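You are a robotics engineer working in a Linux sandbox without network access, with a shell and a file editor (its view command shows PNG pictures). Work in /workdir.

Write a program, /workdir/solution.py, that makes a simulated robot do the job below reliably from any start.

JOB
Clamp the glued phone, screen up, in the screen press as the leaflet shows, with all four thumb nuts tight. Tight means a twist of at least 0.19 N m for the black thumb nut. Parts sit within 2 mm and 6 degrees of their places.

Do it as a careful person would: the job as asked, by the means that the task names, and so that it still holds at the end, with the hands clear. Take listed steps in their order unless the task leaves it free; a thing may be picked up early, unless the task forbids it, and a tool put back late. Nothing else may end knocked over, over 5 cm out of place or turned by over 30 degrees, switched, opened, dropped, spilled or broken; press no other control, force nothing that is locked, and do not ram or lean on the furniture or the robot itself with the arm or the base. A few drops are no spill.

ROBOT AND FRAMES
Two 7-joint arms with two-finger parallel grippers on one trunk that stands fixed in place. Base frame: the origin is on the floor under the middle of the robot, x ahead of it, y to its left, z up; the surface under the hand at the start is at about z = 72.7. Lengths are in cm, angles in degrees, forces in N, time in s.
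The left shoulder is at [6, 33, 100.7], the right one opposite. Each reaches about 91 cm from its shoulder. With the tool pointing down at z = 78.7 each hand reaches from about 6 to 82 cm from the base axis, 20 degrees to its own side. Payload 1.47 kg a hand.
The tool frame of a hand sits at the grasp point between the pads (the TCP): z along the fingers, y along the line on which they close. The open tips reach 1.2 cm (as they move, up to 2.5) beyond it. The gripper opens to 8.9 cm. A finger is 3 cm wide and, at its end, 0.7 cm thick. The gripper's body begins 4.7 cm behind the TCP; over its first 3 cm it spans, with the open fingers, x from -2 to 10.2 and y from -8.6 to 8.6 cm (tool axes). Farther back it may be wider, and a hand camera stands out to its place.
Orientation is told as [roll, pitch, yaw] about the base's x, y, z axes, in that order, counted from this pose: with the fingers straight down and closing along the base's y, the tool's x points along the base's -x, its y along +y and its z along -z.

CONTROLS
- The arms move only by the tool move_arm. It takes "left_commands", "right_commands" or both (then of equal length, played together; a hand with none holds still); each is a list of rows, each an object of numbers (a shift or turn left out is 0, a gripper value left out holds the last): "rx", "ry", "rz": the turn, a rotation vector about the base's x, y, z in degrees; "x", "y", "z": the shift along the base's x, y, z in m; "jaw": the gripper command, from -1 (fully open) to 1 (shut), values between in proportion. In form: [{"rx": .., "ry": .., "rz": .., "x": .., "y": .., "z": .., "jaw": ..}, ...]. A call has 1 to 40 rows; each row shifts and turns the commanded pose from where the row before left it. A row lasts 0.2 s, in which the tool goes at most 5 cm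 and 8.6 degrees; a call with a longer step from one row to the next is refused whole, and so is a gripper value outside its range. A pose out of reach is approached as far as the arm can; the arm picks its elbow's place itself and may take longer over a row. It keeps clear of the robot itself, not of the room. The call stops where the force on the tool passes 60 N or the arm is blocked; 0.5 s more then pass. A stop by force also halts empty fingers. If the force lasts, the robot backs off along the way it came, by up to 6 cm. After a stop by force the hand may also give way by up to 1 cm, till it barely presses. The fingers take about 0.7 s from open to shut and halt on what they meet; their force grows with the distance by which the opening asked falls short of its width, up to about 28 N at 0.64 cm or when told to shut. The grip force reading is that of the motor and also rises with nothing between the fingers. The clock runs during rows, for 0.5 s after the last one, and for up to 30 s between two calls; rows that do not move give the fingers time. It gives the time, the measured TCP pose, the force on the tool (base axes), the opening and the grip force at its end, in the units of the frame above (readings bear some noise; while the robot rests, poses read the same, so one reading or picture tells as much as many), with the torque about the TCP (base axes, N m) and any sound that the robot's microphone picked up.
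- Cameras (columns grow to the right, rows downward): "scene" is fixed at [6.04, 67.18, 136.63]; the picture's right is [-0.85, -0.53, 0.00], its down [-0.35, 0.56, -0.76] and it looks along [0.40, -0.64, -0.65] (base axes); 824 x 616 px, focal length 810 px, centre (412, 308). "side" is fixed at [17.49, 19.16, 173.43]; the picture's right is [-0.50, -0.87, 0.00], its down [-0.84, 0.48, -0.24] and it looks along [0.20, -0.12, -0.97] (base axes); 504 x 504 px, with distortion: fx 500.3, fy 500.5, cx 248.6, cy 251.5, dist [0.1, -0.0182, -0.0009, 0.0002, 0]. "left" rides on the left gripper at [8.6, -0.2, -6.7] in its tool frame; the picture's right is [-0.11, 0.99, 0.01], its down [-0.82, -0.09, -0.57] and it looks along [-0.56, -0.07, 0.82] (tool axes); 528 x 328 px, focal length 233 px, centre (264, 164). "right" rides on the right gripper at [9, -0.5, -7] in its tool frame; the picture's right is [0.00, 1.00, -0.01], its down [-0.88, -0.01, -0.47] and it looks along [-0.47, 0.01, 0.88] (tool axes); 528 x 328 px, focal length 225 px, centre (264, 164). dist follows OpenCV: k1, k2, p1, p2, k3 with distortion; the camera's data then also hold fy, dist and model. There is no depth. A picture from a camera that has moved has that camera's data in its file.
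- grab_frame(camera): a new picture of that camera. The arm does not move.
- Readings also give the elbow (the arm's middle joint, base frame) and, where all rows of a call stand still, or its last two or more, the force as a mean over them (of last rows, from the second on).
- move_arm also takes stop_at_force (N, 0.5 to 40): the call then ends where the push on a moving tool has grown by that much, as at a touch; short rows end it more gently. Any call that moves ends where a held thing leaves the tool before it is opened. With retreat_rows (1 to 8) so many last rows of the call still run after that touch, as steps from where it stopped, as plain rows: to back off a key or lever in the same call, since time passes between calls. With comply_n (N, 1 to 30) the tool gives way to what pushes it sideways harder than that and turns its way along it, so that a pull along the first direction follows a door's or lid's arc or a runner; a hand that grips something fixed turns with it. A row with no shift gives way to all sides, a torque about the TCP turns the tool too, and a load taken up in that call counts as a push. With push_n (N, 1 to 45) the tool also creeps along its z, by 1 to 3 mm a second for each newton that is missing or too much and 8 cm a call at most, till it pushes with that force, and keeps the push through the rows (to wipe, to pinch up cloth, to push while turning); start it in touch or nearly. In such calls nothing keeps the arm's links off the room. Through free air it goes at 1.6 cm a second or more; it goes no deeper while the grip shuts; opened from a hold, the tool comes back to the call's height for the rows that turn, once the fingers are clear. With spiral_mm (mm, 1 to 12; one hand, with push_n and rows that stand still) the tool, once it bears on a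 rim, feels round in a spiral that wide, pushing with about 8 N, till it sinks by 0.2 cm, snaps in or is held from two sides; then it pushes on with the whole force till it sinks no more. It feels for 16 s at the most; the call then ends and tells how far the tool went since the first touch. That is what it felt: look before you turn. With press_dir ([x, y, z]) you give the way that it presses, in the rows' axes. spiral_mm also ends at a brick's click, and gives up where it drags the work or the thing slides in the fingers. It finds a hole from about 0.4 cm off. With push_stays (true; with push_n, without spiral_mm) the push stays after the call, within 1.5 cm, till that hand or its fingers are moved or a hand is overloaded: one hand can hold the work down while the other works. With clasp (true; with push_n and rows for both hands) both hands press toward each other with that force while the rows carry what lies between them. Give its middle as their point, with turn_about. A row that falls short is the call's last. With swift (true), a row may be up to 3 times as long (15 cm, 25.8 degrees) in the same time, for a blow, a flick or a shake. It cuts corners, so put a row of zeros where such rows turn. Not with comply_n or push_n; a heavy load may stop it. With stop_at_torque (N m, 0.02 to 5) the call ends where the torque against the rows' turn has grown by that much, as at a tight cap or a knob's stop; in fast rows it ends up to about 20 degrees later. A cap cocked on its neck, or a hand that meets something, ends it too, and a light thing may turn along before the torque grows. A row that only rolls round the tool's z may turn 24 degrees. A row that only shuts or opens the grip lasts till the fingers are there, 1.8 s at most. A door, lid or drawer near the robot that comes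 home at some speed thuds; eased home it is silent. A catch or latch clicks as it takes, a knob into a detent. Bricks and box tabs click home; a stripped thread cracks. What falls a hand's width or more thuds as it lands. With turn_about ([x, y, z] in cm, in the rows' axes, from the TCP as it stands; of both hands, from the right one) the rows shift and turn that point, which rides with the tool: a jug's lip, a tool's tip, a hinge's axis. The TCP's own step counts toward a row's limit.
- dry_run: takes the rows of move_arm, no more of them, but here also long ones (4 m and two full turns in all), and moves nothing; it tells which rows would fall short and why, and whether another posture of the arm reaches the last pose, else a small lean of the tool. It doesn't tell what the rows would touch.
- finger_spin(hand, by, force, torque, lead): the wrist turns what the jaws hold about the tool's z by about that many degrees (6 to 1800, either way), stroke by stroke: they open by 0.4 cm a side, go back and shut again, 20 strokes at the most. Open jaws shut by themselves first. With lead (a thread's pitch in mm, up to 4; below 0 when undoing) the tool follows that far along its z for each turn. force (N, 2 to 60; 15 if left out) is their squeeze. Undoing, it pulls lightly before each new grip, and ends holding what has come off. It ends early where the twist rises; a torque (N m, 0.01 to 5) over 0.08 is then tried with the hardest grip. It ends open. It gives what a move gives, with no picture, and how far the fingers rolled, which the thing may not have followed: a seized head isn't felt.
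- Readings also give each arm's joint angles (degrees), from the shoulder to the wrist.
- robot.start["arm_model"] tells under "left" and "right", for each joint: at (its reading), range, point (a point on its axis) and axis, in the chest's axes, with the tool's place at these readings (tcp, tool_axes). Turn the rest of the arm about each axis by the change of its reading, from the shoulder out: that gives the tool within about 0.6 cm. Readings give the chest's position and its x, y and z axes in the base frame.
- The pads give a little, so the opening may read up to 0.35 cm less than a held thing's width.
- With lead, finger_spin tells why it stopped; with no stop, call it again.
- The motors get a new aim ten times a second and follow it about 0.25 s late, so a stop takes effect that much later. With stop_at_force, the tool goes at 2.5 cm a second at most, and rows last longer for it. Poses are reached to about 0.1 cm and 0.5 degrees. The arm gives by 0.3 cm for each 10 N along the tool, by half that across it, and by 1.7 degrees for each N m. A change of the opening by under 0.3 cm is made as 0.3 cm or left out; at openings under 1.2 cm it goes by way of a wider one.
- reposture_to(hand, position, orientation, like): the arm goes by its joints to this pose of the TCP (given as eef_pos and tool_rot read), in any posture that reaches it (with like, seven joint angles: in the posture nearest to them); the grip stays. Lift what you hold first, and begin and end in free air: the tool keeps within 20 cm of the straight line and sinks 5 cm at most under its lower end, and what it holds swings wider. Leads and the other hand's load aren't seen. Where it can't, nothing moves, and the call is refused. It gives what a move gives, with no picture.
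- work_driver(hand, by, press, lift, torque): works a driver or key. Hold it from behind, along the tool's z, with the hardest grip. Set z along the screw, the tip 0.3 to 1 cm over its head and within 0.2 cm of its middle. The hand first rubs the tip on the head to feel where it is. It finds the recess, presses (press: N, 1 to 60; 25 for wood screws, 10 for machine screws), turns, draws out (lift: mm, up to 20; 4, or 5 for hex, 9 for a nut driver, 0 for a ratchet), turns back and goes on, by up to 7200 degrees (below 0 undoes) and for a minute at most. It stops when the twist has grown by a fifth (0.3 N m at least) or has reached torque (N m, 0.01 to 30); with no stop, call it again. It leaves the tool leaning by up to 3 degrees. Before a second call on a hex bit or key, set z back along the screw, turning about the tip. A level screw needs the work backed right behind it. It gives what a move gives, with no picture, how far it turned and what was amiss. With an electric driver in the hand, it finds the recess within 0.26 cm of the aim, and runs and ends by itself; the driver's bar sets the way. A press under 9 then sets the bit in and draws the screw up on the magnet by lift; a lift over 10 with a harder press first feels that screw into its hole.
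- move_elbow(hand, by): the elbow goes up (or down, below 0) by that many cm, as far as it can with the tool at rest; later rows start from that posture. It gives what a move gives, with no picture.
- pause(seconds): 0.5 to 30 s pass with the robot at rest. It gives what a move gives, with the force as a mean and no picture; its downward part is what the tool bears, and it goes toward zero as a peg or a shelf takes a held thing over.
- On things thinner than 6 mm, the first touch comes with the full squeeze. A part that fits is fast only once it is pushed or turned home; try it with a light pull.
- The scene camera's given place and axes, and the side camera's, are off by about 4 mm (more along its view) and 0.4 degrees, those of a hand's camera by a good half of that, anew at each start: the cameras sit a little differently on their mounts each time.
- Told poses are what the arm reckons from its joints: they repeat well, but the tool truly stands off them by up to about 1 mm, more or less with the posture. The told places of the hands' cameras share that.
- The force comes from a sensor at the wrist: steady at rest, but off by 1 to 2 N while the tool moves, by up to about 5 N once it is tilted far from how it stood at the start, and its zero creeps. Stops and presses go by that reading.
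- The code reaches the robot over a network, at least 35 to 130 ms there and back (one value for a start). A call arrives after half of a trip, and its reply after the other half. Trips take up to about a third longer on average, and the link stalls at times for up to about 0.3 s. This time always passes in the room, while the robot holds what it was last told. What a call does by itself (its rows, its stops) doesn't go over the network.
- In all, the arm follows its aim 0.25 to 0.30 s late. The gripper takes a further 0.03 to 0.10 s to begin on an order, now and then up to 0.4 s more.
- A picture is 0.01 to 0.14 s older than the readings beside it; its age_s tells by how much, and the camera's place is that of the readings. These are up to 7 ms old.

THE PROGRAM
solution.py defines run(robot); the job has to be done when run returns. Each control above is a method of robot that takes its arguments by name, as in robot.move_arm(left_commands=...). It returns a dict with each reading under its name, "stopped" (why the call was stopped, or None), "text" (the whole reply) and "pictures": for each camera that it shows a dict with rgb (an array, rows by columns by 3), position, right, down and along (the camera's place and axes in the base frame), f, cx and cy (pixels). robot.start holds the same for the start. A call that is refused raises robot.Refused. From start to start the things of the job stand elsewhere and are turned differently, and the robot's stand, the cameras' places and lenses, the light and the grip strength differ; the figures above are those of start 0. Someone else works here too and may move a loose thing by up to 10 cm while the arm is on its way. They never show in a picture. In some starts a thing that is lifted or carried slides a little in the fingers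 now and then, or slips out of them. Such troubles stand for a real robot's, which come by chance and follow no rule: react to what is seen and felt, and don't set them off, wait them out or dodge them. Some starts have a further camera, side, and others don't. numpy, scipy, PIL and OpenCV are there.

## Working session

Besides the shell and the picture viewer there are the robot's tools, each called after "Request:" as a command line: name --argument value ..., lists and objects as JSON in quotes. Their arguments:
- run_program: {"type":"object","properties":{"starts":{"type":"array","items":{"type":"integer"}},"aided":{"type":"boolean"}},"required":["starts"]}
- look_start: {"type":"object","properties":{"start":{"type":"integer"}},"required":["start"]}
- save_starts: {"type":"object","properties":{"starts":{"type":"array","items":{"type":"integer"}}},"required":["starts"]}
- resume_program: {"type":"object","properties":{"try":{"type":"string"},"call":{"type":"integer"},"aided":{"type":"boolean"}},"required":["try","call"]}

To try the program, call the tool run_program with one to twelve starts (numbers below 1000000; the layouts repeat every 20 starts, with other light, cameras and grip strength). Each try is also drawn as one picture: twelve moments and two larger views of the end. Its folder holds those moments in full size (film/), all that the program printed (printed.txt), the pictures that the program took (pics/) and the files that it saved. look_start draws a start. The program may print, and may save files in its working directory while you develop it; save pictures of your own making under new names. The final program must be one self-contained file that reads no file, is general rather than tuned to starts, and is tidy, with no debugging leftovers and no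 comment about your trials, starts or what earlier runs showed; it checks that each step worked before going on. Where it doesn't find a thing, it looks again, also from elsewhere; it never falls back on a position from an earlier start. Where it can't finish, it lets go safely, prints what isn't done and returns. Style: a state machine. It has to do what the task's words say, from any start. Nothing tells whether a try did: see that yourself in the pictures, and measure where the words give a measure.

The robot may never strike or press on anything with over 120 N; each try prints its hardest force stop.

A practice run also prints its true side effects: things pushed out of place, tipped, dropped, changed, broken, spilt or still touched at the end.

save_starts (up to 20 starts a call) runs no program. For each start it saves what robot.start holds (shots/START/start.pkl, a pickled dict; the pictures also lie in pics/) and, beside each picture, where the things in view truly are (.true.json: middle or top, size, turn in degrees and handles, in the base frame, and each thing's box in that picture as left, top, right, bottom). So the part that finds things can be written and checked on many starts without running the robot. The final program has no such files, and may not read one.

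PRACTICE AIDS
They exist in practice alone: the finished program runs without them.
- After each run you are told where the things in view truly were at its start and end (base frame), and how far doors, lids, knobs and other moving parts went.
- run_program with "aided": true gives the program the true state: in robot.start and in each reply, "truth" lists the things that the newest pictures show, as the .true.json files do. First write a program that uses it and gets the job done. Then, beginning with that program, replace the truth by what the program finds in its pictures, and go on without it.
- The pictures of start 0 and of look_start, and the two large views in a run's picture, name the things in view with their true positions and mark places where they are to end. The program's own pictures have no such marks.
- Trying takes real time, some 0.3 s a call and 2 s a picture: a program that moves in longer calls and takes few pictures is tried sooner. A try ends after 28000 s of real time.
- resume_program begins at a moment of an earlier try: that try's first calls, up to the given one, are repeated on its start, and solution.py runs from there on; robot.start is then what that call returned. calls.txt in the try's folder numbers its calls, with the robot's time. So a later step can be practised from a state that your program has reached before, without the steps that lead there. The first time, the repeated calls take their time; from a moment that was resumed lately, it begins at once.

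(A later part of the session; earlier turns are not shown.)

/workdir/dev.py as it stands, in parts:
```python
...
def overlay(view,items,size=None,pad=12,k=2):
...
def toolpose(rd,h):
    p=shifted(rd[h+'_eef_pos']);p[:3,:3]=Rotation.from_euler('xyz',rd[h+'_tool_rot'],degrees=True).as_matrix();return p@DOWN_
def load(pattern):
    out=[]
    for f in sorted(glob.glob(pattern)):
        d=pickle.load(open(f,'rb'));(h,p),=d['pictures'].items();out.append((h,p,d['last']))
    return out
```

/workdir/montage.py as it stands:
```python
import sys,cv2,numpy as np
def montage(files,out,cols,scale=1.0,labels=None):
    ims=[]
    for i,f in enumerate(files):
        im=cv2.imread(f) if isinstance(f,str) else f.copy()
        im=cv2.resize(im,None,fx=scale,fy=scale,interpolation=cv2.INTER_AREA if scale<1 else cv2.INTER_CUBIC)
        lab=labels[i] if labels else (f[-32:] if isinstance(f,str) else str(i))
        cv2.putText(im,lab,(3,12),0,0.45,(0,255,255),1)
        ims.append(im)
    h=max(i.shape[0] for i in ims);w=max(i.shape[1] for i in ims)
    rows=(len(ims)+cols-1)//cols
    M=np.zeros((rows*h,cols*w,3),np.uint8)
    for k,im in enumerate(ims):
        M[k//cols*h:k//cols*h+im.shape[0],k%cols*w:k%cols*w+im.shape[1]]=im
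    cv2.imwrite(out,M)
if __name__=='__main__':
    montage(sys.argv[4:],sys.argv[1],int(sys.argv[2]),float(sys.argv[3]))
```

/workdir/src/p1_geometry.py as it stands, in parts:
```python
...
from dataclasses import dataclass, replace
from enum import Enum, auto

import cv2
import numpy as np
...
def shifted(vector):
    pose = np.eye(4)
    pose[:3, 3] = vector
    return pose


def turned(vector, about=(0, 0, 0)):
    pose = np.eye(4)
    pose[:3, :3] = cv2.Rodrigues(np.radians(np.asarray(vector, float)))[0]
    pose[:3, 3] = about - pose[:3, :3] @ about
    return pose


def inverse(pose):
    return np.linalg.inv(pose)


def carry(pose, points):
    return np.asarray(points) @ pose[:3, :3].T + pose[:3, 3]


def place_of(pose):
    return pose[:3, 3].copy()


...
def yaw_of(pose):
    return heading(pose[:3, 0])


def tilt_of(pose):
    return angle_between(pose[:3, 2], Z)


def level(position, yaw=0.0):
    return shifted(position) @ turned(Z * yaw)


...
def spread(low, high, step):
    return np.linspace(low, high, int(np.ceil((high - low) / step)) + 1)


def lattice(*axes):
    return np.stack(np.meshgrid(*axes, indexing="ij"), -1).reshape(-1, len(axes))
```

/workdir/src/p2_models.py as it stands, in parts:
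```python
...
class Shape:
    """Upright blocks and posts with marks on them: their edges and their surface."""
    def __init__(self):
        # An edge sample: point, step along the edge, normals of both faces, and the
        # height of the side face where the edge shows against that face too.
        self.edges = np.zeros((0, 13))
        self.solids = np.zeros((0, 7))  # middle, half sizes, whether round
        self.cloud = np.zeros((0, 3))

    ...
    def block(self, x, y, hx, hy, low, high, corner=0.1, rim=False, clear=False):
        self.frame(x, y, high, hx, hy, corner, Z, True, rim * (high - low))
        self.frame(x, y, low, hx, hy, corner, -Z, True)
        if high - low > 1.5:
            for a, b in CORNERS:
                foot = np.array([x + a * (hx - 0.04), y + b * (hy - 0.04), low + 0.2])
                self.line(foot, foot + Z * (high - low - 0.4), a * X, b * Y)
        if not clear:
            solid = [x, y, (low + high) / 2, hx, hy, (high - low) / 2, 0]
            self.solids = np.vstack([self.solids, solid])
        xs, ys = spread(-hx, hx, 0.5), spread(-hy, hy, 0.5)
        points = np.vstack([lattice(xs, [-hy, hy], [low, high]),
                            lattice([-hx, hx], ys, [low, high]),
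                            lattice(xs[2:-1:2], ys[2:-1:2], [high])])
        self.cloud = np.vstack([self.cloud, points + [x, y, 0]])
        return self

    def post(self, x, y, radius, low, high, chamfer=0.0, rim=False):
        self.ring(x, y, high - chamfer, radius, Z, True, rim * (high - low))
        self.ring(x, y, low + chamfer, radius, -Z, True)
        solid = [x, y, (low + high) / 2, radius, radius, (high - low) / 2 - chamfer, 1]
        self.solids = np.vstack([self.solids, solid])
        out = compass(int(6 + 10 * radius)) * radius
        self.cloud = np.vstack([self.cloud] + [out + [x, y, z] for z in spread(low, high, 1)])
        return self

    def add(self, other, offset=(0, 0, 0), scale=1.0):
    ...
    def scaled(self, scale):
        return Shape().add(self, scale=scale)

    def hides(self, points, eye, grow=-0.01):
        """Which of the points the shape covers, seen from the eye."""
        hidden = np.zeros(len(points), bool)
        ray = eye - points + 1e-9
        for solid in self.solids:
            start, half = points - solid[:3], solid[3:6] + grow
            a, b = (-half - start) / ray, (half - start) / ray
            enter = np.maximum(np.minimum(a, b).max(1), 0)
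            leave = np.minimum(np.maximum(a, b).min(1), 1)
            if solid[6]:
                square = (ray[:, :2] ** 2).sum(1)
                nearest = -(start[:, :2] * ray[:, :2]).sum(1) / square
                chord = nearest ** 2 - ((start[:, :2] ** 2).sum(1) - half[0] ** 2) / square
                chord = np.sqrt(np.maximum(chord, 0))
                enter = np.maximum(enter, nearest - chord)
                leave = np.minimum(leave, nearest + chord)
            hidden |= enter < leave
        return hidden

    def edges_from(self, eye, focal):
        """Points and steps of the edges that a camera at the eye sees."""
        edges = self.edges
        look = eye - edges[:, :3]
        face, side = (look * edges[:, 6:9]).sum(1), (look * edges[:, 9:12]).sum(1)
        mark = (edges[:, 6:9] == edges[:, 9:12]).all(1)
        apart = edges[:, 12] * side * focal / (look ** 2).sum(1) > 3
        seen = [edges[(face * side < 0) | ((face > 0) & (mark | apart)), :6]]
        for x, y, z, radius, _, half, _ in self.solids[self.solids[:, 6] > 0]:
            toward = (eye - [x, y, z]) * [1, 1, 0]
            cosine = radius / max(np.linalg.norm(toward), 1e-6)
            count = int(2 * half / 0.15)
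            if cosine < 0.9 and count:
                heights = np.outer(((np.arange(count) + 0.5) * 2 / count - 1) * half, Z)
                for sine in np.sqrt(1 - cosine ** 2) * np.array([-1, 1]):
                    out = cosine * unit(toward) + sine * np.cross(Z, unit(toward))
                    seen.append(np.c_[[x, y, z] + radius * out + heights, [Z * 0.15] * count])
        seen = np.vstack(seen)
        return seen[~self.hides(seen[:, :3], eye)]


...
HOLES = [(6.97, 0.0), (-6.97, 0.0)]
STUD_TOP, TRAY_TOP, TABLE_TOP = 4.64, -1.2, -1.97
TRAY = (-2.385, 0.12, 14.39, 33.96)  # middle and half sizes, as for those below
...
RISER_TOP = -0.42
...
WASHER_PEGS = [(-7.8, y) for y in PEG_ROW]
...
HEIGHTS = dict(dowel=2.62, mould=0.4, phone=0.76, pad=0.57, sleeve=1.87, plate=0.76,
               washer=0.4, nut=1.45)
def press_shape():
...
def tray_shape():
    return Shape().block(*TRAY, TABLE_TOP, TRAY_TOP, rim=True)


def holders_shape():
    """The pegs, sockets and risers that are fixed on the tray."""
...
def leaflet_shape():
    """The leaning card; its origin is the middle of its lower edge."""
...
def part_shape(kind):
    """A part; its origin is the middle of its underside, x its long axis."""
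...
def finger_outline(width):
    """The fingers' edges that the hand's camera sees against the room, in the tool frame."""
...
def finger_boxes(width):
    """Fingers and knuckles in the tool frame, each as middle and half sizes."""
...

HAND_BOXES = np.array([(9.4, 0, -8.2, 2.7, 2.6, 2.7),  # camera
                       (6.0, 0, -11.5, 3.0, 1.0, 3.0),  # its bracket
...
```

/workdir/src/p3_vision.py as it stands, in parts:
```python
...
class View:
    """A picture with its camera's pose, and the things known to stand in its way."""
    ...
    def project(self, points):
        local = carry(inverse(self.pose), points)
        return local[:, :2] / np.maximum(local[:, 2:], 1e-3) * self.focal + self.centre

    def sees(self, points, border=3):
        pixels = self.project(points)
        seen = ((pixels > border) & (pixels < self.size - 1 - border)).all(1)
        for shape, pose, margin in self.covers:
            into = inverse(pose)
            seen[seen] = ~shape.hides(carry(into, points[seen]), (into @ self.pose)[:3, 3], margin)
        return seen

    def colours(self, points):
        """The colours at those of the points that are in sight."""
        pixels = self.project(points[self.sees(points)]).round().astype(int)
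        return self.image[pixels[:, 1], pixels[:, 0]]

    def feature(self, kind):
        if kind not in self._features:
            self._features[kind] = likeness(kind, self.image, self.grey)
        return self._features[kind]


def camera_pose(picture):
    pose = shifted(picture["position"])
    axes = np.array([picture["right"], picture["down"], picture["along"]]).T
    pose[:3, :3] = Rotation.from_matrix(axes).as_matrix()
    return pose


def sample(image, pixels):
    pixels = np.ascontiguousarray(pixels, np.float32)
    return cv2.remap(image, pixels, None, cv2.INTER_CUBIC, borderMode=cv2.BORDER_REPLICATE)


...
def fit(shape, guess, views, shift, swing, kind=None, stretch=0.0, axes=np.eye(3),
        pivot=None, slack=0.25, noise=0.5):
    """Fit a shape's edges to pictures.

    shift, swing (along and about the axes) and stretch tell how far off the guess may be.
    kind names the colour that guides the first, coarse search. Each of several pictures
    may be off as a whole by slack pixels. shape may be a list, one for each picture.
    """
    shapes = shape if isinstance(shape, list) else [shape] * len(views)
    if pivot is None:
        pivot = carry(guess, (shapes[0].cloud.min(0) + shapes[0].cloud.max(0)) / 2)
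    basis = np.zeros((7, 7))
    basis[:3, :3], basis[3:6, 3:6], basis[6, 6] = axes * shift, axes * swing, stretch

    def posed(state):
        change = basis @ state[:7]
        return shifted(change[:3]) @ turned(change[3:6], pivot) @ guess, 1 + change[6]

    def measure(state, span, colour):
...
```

View /workdir/tmp/m.png

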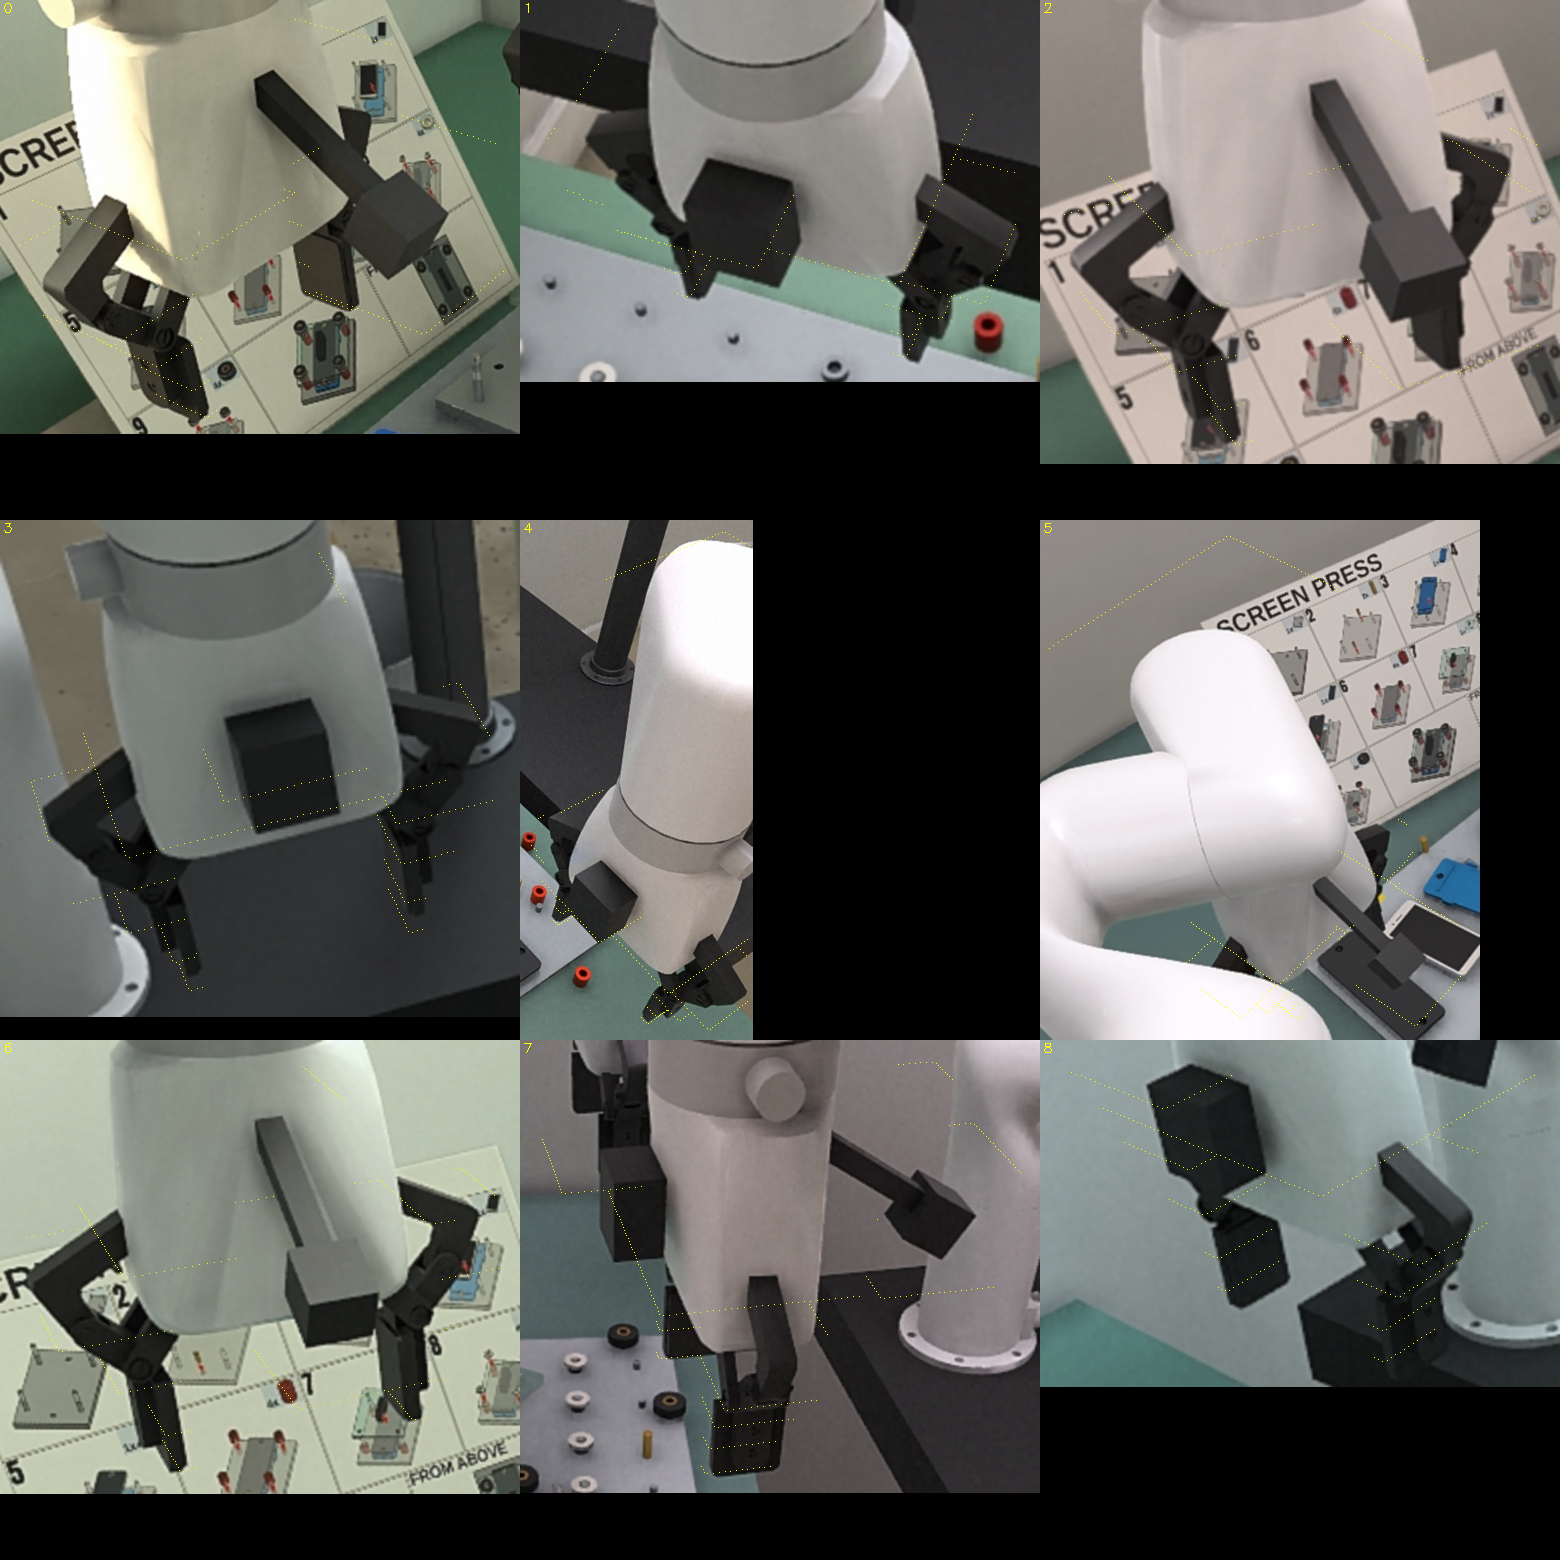

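```bash
cd /workdir; python - <<'EOF'
import re
p='src/p2_models.py';s=open(p).read()
s=s.replace("""        self.solids = np.zeros((0, 7))  # middle, half sizes, whether round
""","""        self.solids = np.zeros((0, 8))  # middle, half sizes, whether round, whether clear
""")
s=s.replace("""        if not clear:
            solid = [x, y, (low + high) / 2, hx, hy, (high - low) / 2, 0]
            self.solids = np.vstack([self.solids, solid])
""","""        solid = [x, y, (low + high) / 2, hx, hy, (high - low) / 2, False, clear]
        self.solids = np.vstack([self.solids, solid])
""")
s=s.replace("(high - low) / 2 - chamfer, 1]","(high - low) / 2 - chamfer, True, False]")
s=s.replace("""        for solid in self.solids:
            start, half""","""        for solid in self.solids[self.solids[:, 7] == 0]:
            start, half""")
s=s.replace("for x, y, z, radius, _, half, _ in self.solids[self.solids[:, 6] > 0]:","for x, y, z, radius, _, half in self.solids[self.solids[:, 6] > 0, :6]:")
s=s.replace("""    def hides(self""","""    @property
    def middle(self):
        return (self.cloud.min(0) + self.cloud.max(0)) / 2

    def hides(self""")
s=s[:s.index("HAND_BOXES =")]+'''def finger_shape(width):
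    shape = Shape()
    shape.solids = np.pad(finger_boxes(width), ((0, 0), (0, 2)))
    return shape


HAND_BOXES = np.array([(8.9, 0, -6.9, 1.8, 2.2, 1.2),  # camera
                       (8.0, 0, -11.0, 4.3, 2.2, 3.5),  # its back and bracket
                       (0, 0, -18.5, 4.0, 6.0, 11.5),  # housing and wrist
                       (-5.2, 0, -15.0, 1.8, 2.4, 3.0)])  # box on the housing's back


'''
open(p,'w').write(s)
p='src/p3_vision.py';s=open(p).read()
s=s.replace("carry(guess, (shapes[0].cloud.min(0) + shapes[0].cloud.max(0)) / 2)","carry(guess, shapes[0].middle)")
s=s.replace('''    def colours(self, points):''','''    @cached_property
    def clear(self):
        """A picture that is 1 where nothing known stands in the way, else 0."""
        columns, rows = (np.arange(1.5, n, 4) for n in self.size)
        rays = (lattice(rows, columns)[:, ::-1] - self.centre) / self.focal
        seen = self.sees(carry(self.pose, 100 * np.c_[rays, np.ones(len(rays))]), border=2)
        return cv2.resize(seen.reshape(len(rows), -1).astype(np.float32), self.size)

    def colours(self, points):''')
open(p,'w').write(s)
p='src/p1_geometry.py';s=open(p).read()
s=s.replace("from enum import Enum, auto\n","from enum import Enum, auto\nfrom functools import cached_property\n")
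open(p,'w').write(s)
EOF
cat >> src/p3_vision.py <<'EOF'
def chart(views, kind, points):
    """How much a grid of points looks like a kind of thing, and which of them are in sight."""
    total, weights = np.zeros((2,) + points.shape[:2], np.float32)
    for view in views:
        pixels = view.project(points.reshape(-1, 3)).reshape(*points.shape[:2], 2).clip(-9, 9999)
        look = place_of(view.pose) - points
        weight = (sample(view.clear, pixels) > 0.9) * (look[..., 2] / (look ** 2).sum(2)) ** 3
        total += weight * sample(view.feature(kind), pixels)
        weights += weight
    return total / np.maximum(weights, 1e-20), weights > 0


def stencil(hx, hy, yaw, band, cell):
    """A filter that weighs a box (a disc, if hy is None) against the band around it."""
    reach = int((np.hypot(hx, hy or 0) + band) / cell) + 1
    x, y = np.mgrid[-reach:reach + 1, -reach:reach + 1] * cell
    c, s = np.cos(np.radians(yaw)), np.sin(np.radians(yaw))
    out = np.hypot(x, y) - hx if hy is None else np.maximum(
        np.abs(c * x + s * y) - hx, np.abs(c * y - s * x) - hy)
    inner, outer = (out < 0) & (out > -5 * band), (out > 0.3 * band) & (out < band)
    return (inner / inner.sum() - outer / outer.sum()).astype(np.float32)


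def peaks(scores, floor, apart, most):
    """(layer, row, column) of the highest places in a stack of charts."""
    best = scores.max(0)
    rows, columns = np.nonzero((best > floor) & (best >= cv2.dilate(best, np.ones((apart, apart)))))
    order = np.argsort(-best[rows, columns])[:most]
    return [(scores[:, r, c].argmax(), r, c) for r, c in zip(rows[order], columns[order])]


def overlap(views, kind, points):
    """How well the outline of these points agrees with a patch of the kind's colour."""
    common, either = 0.0, 1e-6
    for view in views:
        pixels = view.project(points)
        band = int(0.5 * view.focal / np.linalg.norm(points[0] - place_of(view.pose))) + 1
        low = np.clip(pixels.min(0) - band - 1, 0, view.size).astype(int)
        high = np.clip(pixels.max(0) + band + 2, 0, view.size).astype(int)
        if (high - low).min() < 3 or np.abs(pixels).max() > 2000:
            continue
        hull = cv2.convexHull(((pixels - low) * 16).astype(np.int32))
        inner = cv2.fillConvexPoly(np.zeros((high - low)[::-1], np.uint8), hull, 1, shift=4)
        outer = cv2.dilate(inner, np.ones((2 * band + 1,) * 2)) - inner
        window = np.s_[low[1]:high[1], low[0]:high[0]]
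        like, clear = view.feature(kind)[window], view.clear[window] > 0.9
        if (inner * clear).sum() > 10 and (outer * clear).sum() > 10:
            around = np.percentile(like[(outer > 0) & clear], 40)
            contrast = max(np.percentile(like[(inner > 0) & clear], 60) - around, 0.5)
            patch = (like > around + contrast / 2) & clear
            common += (inner * patch).sum()
            either += (inner * clear).sum() + (outer * patch).sum()
    return common / either


EOF
cat > src/p4_bench.py <<'EOF'
# ---------------------------------------------------------------- the bench

ORDER = dict(dowel=2, mould=1, phone=1, pad=1, sleeve=4, plate=1, washer=4, nut=4)
ROUND = ("dowel", "sleeve", "washer", "nut")
# The patch of colour by which a part is noticed: half sizes (or radius) and height.
PATCHES = dict(mould=(7.9, 2.8, 0.4), phone=(4.83, 2.5, 0.76), pad=(7.9, 2.7, 0.5),
               nut=(1.4, None, 1.0), plate=(2.86, 0.71, 1.9), sleeve=(0.85, None, 0.9),
               washer=(1.05, None, 0.3), dowel=(0.45, None, 0.5))


@dataclass(eq=False)
class Part:
    kind: str
    pose: np.ndarray
    quality: float = 1.0


class Bench:
    """What is known of the kit, the leaflet and the parts."""

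    def __init__(self, kit, scale):
        self.kit, self.scale = kit, scale
        self.press = press_shape().scaled(scale)
        self.fixed = tray_shape().add(holders_shape()).add(press_shape()).scaled(scale)
        self.shapes = {kind: part_shape(kind).scaled(scale) for kind in ORDER}
        self.leaflet = None
        self.loose, self.fitted = [], []

    @classmethod
    def find(cls, views):
        """The bench, if the pictures show the tray with the press on it."""
        xs, ys, yaws = np.arange(10, 100, 0.5), np.arange(-80, 70, 0.5), np.arange(-30, 31, 2)
        grid = lattice(xs, ys, [TABLE_GUESS + 0.5]).reshape(len(xs), len(ys), 3)
        green, _ = chart(views, "table", grid)
        scores = np.array([-cv2.filter2D(green, -1, stencil(*TRAY[2:], yaw, 3.0, 0.5))
                           for yaw in yaws])
        for layer, row, column in peaks(scores, 0.1, 15, 3):
            guess = level(grid[row, column], yaws[layer]) @ shifted([-TRAY[0], -TRAY[1], 1.5])
            tray = fit(tray_shape(), guess, views, (0.8, 0.8, 0.6), (0, 0, 1.5), "table", 0.025,
                       slack=0.7)
            both = tray_shape().add(press_shape()).scaled(tray.scale)
            kit = fit(both, tray.pose, views, (0.1, 0.1, 0.2), (0, 0, 0.2), None, 0.005, slack=0.7)
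            if kit.score > 0.5:
                return cls(kit.pose, tray.scale * kit.scale)
        return None

    def at(self, x, y, z):
        """The pose of a place on the kit, given at scale 1."""
        return self.kit @ shifted(self.scale * np.array([x, y, z]))

    def middle(self, part):
        return carry(part.pose, Z * HEIGHTS[part.kind] * self.scale / 2)

    def balance(self, view):
        """Tell a picture the colour that the bare tray has in it."""
        x, y, hx, hy = TRAY
        spots = lattice(spread(x - hx + 1, x + hx - 1, 1), spread(y - hy + 1, y + hy - 1, 1),
                        [TRAY_TOP])
        spots = spots[(spots[:, 0] < -10) | (np.abs(spots[:, 1] + 8) < 1) | (spots[:, 1] < -26)
                      | (np.abs(spots[:, 1] - 8) < 1) | (spots[:, 0] > 10)]
        colours = view.colours(carry(self.kit, spots * self.scale))
        if len(colours) > 30:
            view.grey = np.median(colours, axis=0)
        return view

    def ground(self, points, parts=()):
        """The height of what a thing would rest on at these points."""
        height = np.full(len(points), self.at(0, 0, TABLE_TOP)[2, 3])
        for shape, pose in [(self.fixed, self.kit)] + [(self.shapes[p.kind], p.pose) for p in parts]:
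            local = carry(inverse(pose), points)[:, :2]
            for solid in shape.solids[shape.solids[:, 3:5].min(1) > 2]:
                over = (np.abs(local - solid[:2]) < solid[3:5]).all(1)
                height[over] = np.maximum(height[over], pose[2, 3] + solid[2] + solid[5])
        return height

    def find_leaflet(self, views):
        guesses = [self.at(x, y, TABLE_TOP + 0.4) @ turned(Z * yaw)
                   for x in (15, 19) for y in spread(-15, 15, 6) for yaw in (-14, -7, 0, 7, 14)]
        card = leaflet_shape()
        fits = [fit(card, guess, views, (1.2, 1.8, 0), (0, 0, 2.2), stretch=0.03,
                    pivot=place_of(guess), slack=0.7) for guess in guesses]
        return max(fits, key=lambda f: f.score * np.sqrt(f.length))

    def patch(self, part):
        """Points that outline the part's patch of colour."""
        hx, hy, _ = PATCHES[part.kind]
        cloud = self.shapes[part.kind].cloud
        if part.kind in ("phone", "plate"):
            heights = [HEIGHTS[part.kind], cloud[:, 2].max() / self.scale]
            cloud = lattice([-hx, hx], [-hy, hy], heights) * self.scale
        return carry(part.pose, cloud)

    def measure(self, part, views, doubt=1.0):
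        """The part as it lies in the pictures, from a guess that is about right."""
        kind, shape = part.kind, self.shapes[part.kind]
        lying = tilt_of(part.pose) > 45
        rise = 0.08 if kind in ("dowel", "sleeve") else 0.3
        tilt = dict(nut=4.0, plate=2.0, washer=1.0, dowel=0.0, sleeve=0.0).get(kind, 1.0)
        yaw = 10.0 if lying else 0.0 if kind in ROUND else 4.0
        found = fit(shape, part.pose, views, (0.2 * doubt, 0.2 * doubt, rise),
                    (tilt, tilt, yaw * doubt), kind, slack=0.5)
        part = Part(kind, found.pose)
        part.quality = found.score * overlap(views, kind, self.patch(part))
        part.detail = (found.score, overlap(views, kind, self.patch(part)))  #DBG
        return part

    def search(self, kind, views):
        """The parts of a kind that the pictures show, the surest first."""
        cell, (hx, hy, height) = 0.2, PATCHES[kind]
        xs, ys = np.arange(-36, 26, cell), np.arange(-54, 54, cell)
        grid = carry(self.kit, lattice(xs, ys, [0]) * self.scale)
        grid[:, 2] = self.ground(grid, self.fitted + self.loose if kind in ROUND else self.fitted)
        if kind == "washer":
            for peg in (place_of(self.at(x, y, RISER_TOP)) for x, y in WASHER_PEGS):
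                grid[np.linalg.norm((grid - peg)[:, :2], axis=1) < 2, 2] = peg[2]
        grid = grid.reshape(len(xs), len(ys), 3)
        like, _ = chart(views, kind, grid + Z * height)
        yaws = [0] if kind in ROUND else np.arange(0, 180, 10)
        scores = np.array([cv2.filter2D(like, -1, stencil(hx, hy, yaw, 0.7, cell)) for yaw in yaws])
        parts = []
        for layer, row, column in peaks(scores, 0.25, 9, ORDER[kind] + 6):
            rest = level(grid[row, column], yaw_of(self.kit) + yaws[layer])
            guesses = [Part(kind, rest)]
            if kind == "phone":
                guesses = [Part(kind, rest @ turned(Z * a) @ shifted(X * 0.2)) for a in (0, 180)]
            elif kind in ("dowel", "sleeve"):
                radius, _, length = self.shapes[kind].cloud.max(0)
                lying = shifted(Z * radius) @ turned(Y * 90) @ shifted(-Z * length / 2)
                guesses.append(max((Part(kind, rest @ turned(Z * a) @ shifted(X * b) @ lying)
                                    for a in range(0, 180, 20) for b in (-0.6, 0, 0.6)),
                                   key=lambda p: overlap(views, kind, self.patch(p))))
            parts.append(max((self.measure(g, views) for g in guesses), key=lambda p: p.quality))
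            parts[-1].peak = scores[layer, row, column]  #DBG
        return sorted(parts, key=lambda p: -p.quality)


EOF
sed -i 's/^STUD_TOP, TRAY_TOP/TABLE_GUESS = 72.7  # the height of the table that the job tells; pictures refine it\nSTUD_TOP, TRAY_TOP/' src/p2_models.py
cat >> dev.py <<'EOF'
def calib(D):
    M=inverse(toolpose(D[0][2],D[0][0]))@camera_pose(D[0][1])
    F=fit([finger_outline(rd[h+'_width']) for h,p,rd in D],np.eye(4),[View(p,M) for h,p,rd in D],(0.15,0.15,0.3),0.15,axes=M[:3,:3],pivot=place_of(M),slack=0.1,noise=1.0)
    return inverse(M)@inverse(F.pose)@M
def mkviews(D,E):
    V=[]
    for h,p,rd in D:
        v=View(p,camera_pose(p)@E);v.covers.append((finger_shape(rd[h+'_width']),toolpose(rd,h),0.15));V.append(v)
    return V
def survey(s):
    V=[]
    for c in 'lr':
        D=load(f'runs/006_start{s}/{c}?.pkl');V+=mkviews(D,calib(D))
    return V
NAMES={'brass dowel':'dowel','blue mould':'mould','glued phone':'phone','foam pad':'pad','clear pressure plate':'plate','red stop sleeve':'sleeve','white washer':'washer','black thumb nut':'nut'}
def truth(s):
    T={}
    for f in glob.glob(f'shots/{s}/pics/*.true.json'):
        for t in json.load(open(f))['things']:
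            if t['name'] in NAMES: T[tuple(t['centre'])]=t
    return list(T.values())
EOF
cat > t4.py <<'EOF'
from dev import *
ims=[]
for s in (1,5,8,9,10,13):
    V=survey(s);t=time.time();B=Bench.find(V);print(s,place_of(B.kit),yaw_of(B.kit).round(1),B.scale.round(3),[t_['size'][1]/15.9 for t_ in truth(s) if 'mould' in t_['name']],round(time.time()-t,1))
    t=time.time();L=B.find_leaflet(V[::2]);print('  leaf',place_of(inverse(B.kit)@L.pose),yaw_of(inverse(B.kit)@L.pose).round(1),round(L.score,2),L.scale,round(time.time()-t,1))
    ims.append(overlay(V[4],[(B.fixed,B.kit),(leaflet_shape().scaled(L.scale),L.pose)],k=1.5))
montage(ims,'tmp/m.png',2)
EOF
python t4.py
```

```text
1 [69.53 -5.76 75.76] -4.7 1.028 [1.0188679245283019] 0.9
  leaf [18.37  0.57 -1.61] 0.9 1.0 1.019714365053441 3.0
5 [ 60.42 -16.45  73.88] -13.1 0.983 [0.9748427672955975] 0.8
  leaf [18.92  3.72 -1.54] 11.1 1.0 1.0148706824709814 3.5
8 [ 50.18 -18.32  75.47] -4.7 0.971 [0.9685534591194969] 0.7
  leaf [19.61  8.47 -1.52] -12.9 0.91 0.9478227369183774 4.6
9 [52.6  -4.53 73.91] 10.2 1.011 [0.9622641509433962] 0.9
  leaf [18.45 -0.32 -1.59] 6.9 0.92 0.9615211008199788 4.9
10 [62.6  -9.8  74.14] 3.4 0.993 [0.9874213836477986] 0.8
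  leaf [18.2   1.8  -1.56] -3.5 0.99 0.9608874727922919 3.3
13 [51.99 -0.26 75.53] -7.7 1.037 [1.0125786163522013] 1.2
  leaf [19.16 -2.78 -1.63] -2.0 0.93 0.9967633082182304 4.4
```

View /workdir/tmp/m.png

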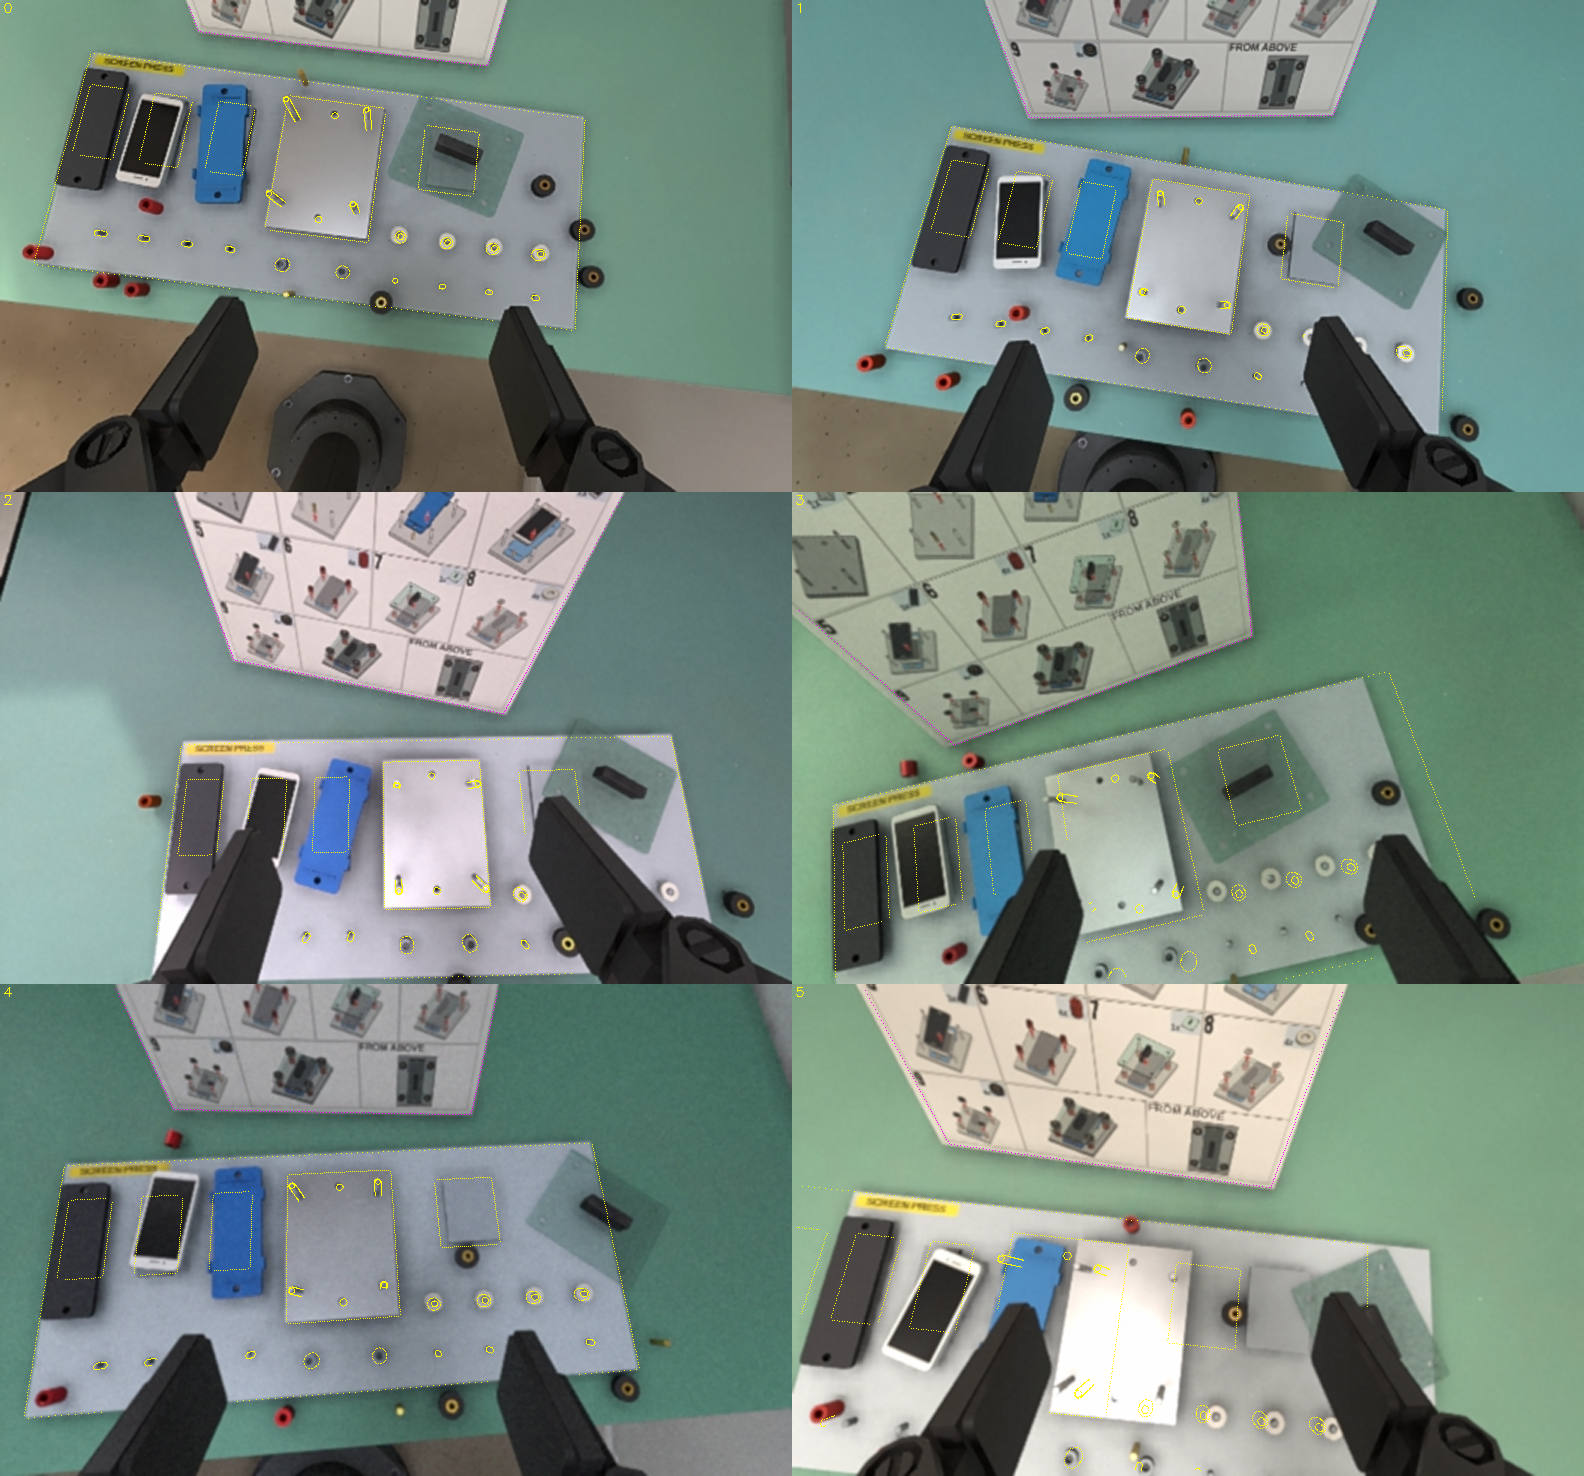

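```bash
cd /workdir; python - <<'EOF'
p='src/p4_bench.py';s=open(p).read()
a=s.index("        for layer, row, column in peaks(scores, 0.1, 15, 3):");b=s.index("    def at(self")
s=s[:a]+'''        layer, row, column = np.unravel_index(scores.argmax(), scores.shape)
        best, bench = 0.6, None
        for aside, size in itertools.product(range(-9, 10, 3), (0.975, 1.025)):
            guess = level(grid[row, column], yaws[layer]) @ shifted([-TRAY[0], aside, 1.5])
            tray = fit(tray_shape().scaled(size), guess, views, (0.8, 1.0, 0.6), (0, 0, 1.5),
                       "table", 0.015, slack=0.7)
            both = tray_shape().add(press_shape()).scaled(size * tray.scale)
            kit = fit(both, tray.pose, views, (0.1, 0.1, 0.2), (0, 0, 0.2), None, 0.005, slack=0.7)
            size *= tray.scale * kit.scale
            score = fit(press_shape().scaled(size), kit.pose, views, 0.05, 0.1, slack=0.7).score
            print(aside, round(size,3), round(tray.score,2), round(kit.score,2), round(score,2), end=' | ')  #TMP
            if min(score, kit.score) > best:
                best, bench = min(score, kit.score), cls(kit.pose, size)
        return bench

'''+s[b:]
open(p,'w').write(s)
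EOF
cat > t4.py <<'EOF'
from dev import *
ims=[]
for s in (1,5,8,9,10,13):
    V=survey(s);t=time.time();B=Bench.find(V);print('\n',s,place_of(B.kit),yaw_of(B.kit).round(1),B.scale.round(3),[t_['size'][1]/15.9 for t_ in truth(s) if 'mould' in t_['name']],round(time.time()-t,1))
    pickle.dump((B.kit,B.scale),open(f'tmp/kit{s}.pkl','wb'))
    xs, ys= np.arange(10, 100, 0.5), np.arange(-80, 70, 0.5)
    grid = lattice(xs, ys, [TABLE_GUESS + 0.5]).reshape(len(xs), len(ys), 3)
    g,_=chart(V,'table',grid);ims.append(cv2.cvtColor(np.clip((g[::-1,::-1]+.5)*85,0,255).astype(np.uint8),cv2.COLOR_GRAY2BGR))
montage(ims,'tmp/m.png',3,1.3)
EOF
python t4.py
```

```text
-9 0.969 0.47 0.38 0.27 | -9 1.017 0.69 0.52 0.33 | -6 0.948 0.55 0.42 0.27 | -6 1.019 0.73 0.53 0.31 | -3 0.96 0.58 0.44 0.28 | -3 1.027 0.87 0.77 0.79 | 0 1.028 0.88 0.78 0.81 | 0 1.029 0.89 0.8 0.82 | 3 0.953 0.62 0.46 0.27 | 3 1.024 0.68 0.53 0.38 | 6 0.945 0.49 0.39 0.24 | 6 1.025 0.69 0.5 0.29 | 9 1.018 0.66 0.48 0.29 | 9 1.023 0.67 0.5 0.35 | 
 1 [69.54 -5.76 75.74] -4.7 1.029 [1.0188679245283019] 11.5
-9 0.968 0.79 0.58 0.39 | -9 0.99 0.72 0.53 0.35 | -6 0.974 0.68 0.54 0.37 | -6 0.981 0.69 0.53 0.36 | -3 0.983 0.91 0.84 0.86 | -3 0.983 0.91 0.85 0.86 | 0 0.983 0.91 0.84 0.86 | 0 0.983 0.92 0.84 0.86 | 3 0.979 0.67 0.52 0.34 | 3 0.978 0.68 0.55 0.43 | 6 0.982 0.65 0.49 0.31 | 6 0.981 0.66 0.5 0.32 | 9 0.979 0.64 0.52 0.38 | 9 0.982 0.64 0.51 0.37 | 
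 5 [ 60.42 -16.47  73.88] -13.1 0.983 [0.9748427672955975] 11.3
-9 0.97 0.72 0.55 0.42 | -9 0.996 0.76 0.5 0.35 | -6 0.96 0.84 0.58 0.4 | -6 0.966 0.75 0.58 0.41 | -3 0.971 0.67 0.51 0.37 | -3 1.036 0.83 0.55 0.41 | 0 0.97 0.92 0.83 0.92 | 0 1.009 0.84 0.63 0.5 | 3 0.97 0.92 0.83 0.92 | 3 0.987 0.71 0.8 0.79 | 6 0.978 0.61 0.47 0.33 | 6 0.981 0.61 0.47 0.33 | 9 0.975 0.58 0.52 0.46 | 9 0.983 0.58 0.51 0.43 | 
 8 [ 50.18 -18.31  75.48] -4.7 0.97 [0.9685534591194969] 10.0
-9 0.986 0.06 0.06 0.0 | -9 1.025 0.09 0.09 0.0 | -6 0.976 0.08 0.12 0.0 | -6 1.021 0.09 0.09 0.0 | -3 0.978 0.11 0.11 0.0 | -3 1.026 0.08 0.07 0.0 | 0 0.99 0.07 0.07 0.0 | 0 1.027 0.05 0.05 0.0 | 3 0.979 0.07 0.08 0.0 | 3 1.013 0.08 0.08 0.0 | 6 0.96 0.08 0.07 0.0 | 6 1.045 0.07 0.07 0.0 | 9 0.981 0.09 0.09 0.0 | 9 1.035 0.08 0.08 0.0 | Traceback (most recent call last):
  File "/workdir/t4.py", line 4, in <module>
    V=survey(s);t=time.time();B=Bench.find(V);print('\n',s,place_of(B.kit),yaw_of(B.kit).round(1),B.scale.round(3),[t_['size'][1]/15.9 for t_ in truth(s) if 'mould' in t_['name']],round(time.time()-t,1))
                                                                    ^^^^^
AttributeError: 'NoneType' object has no attribute 'kit'
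```

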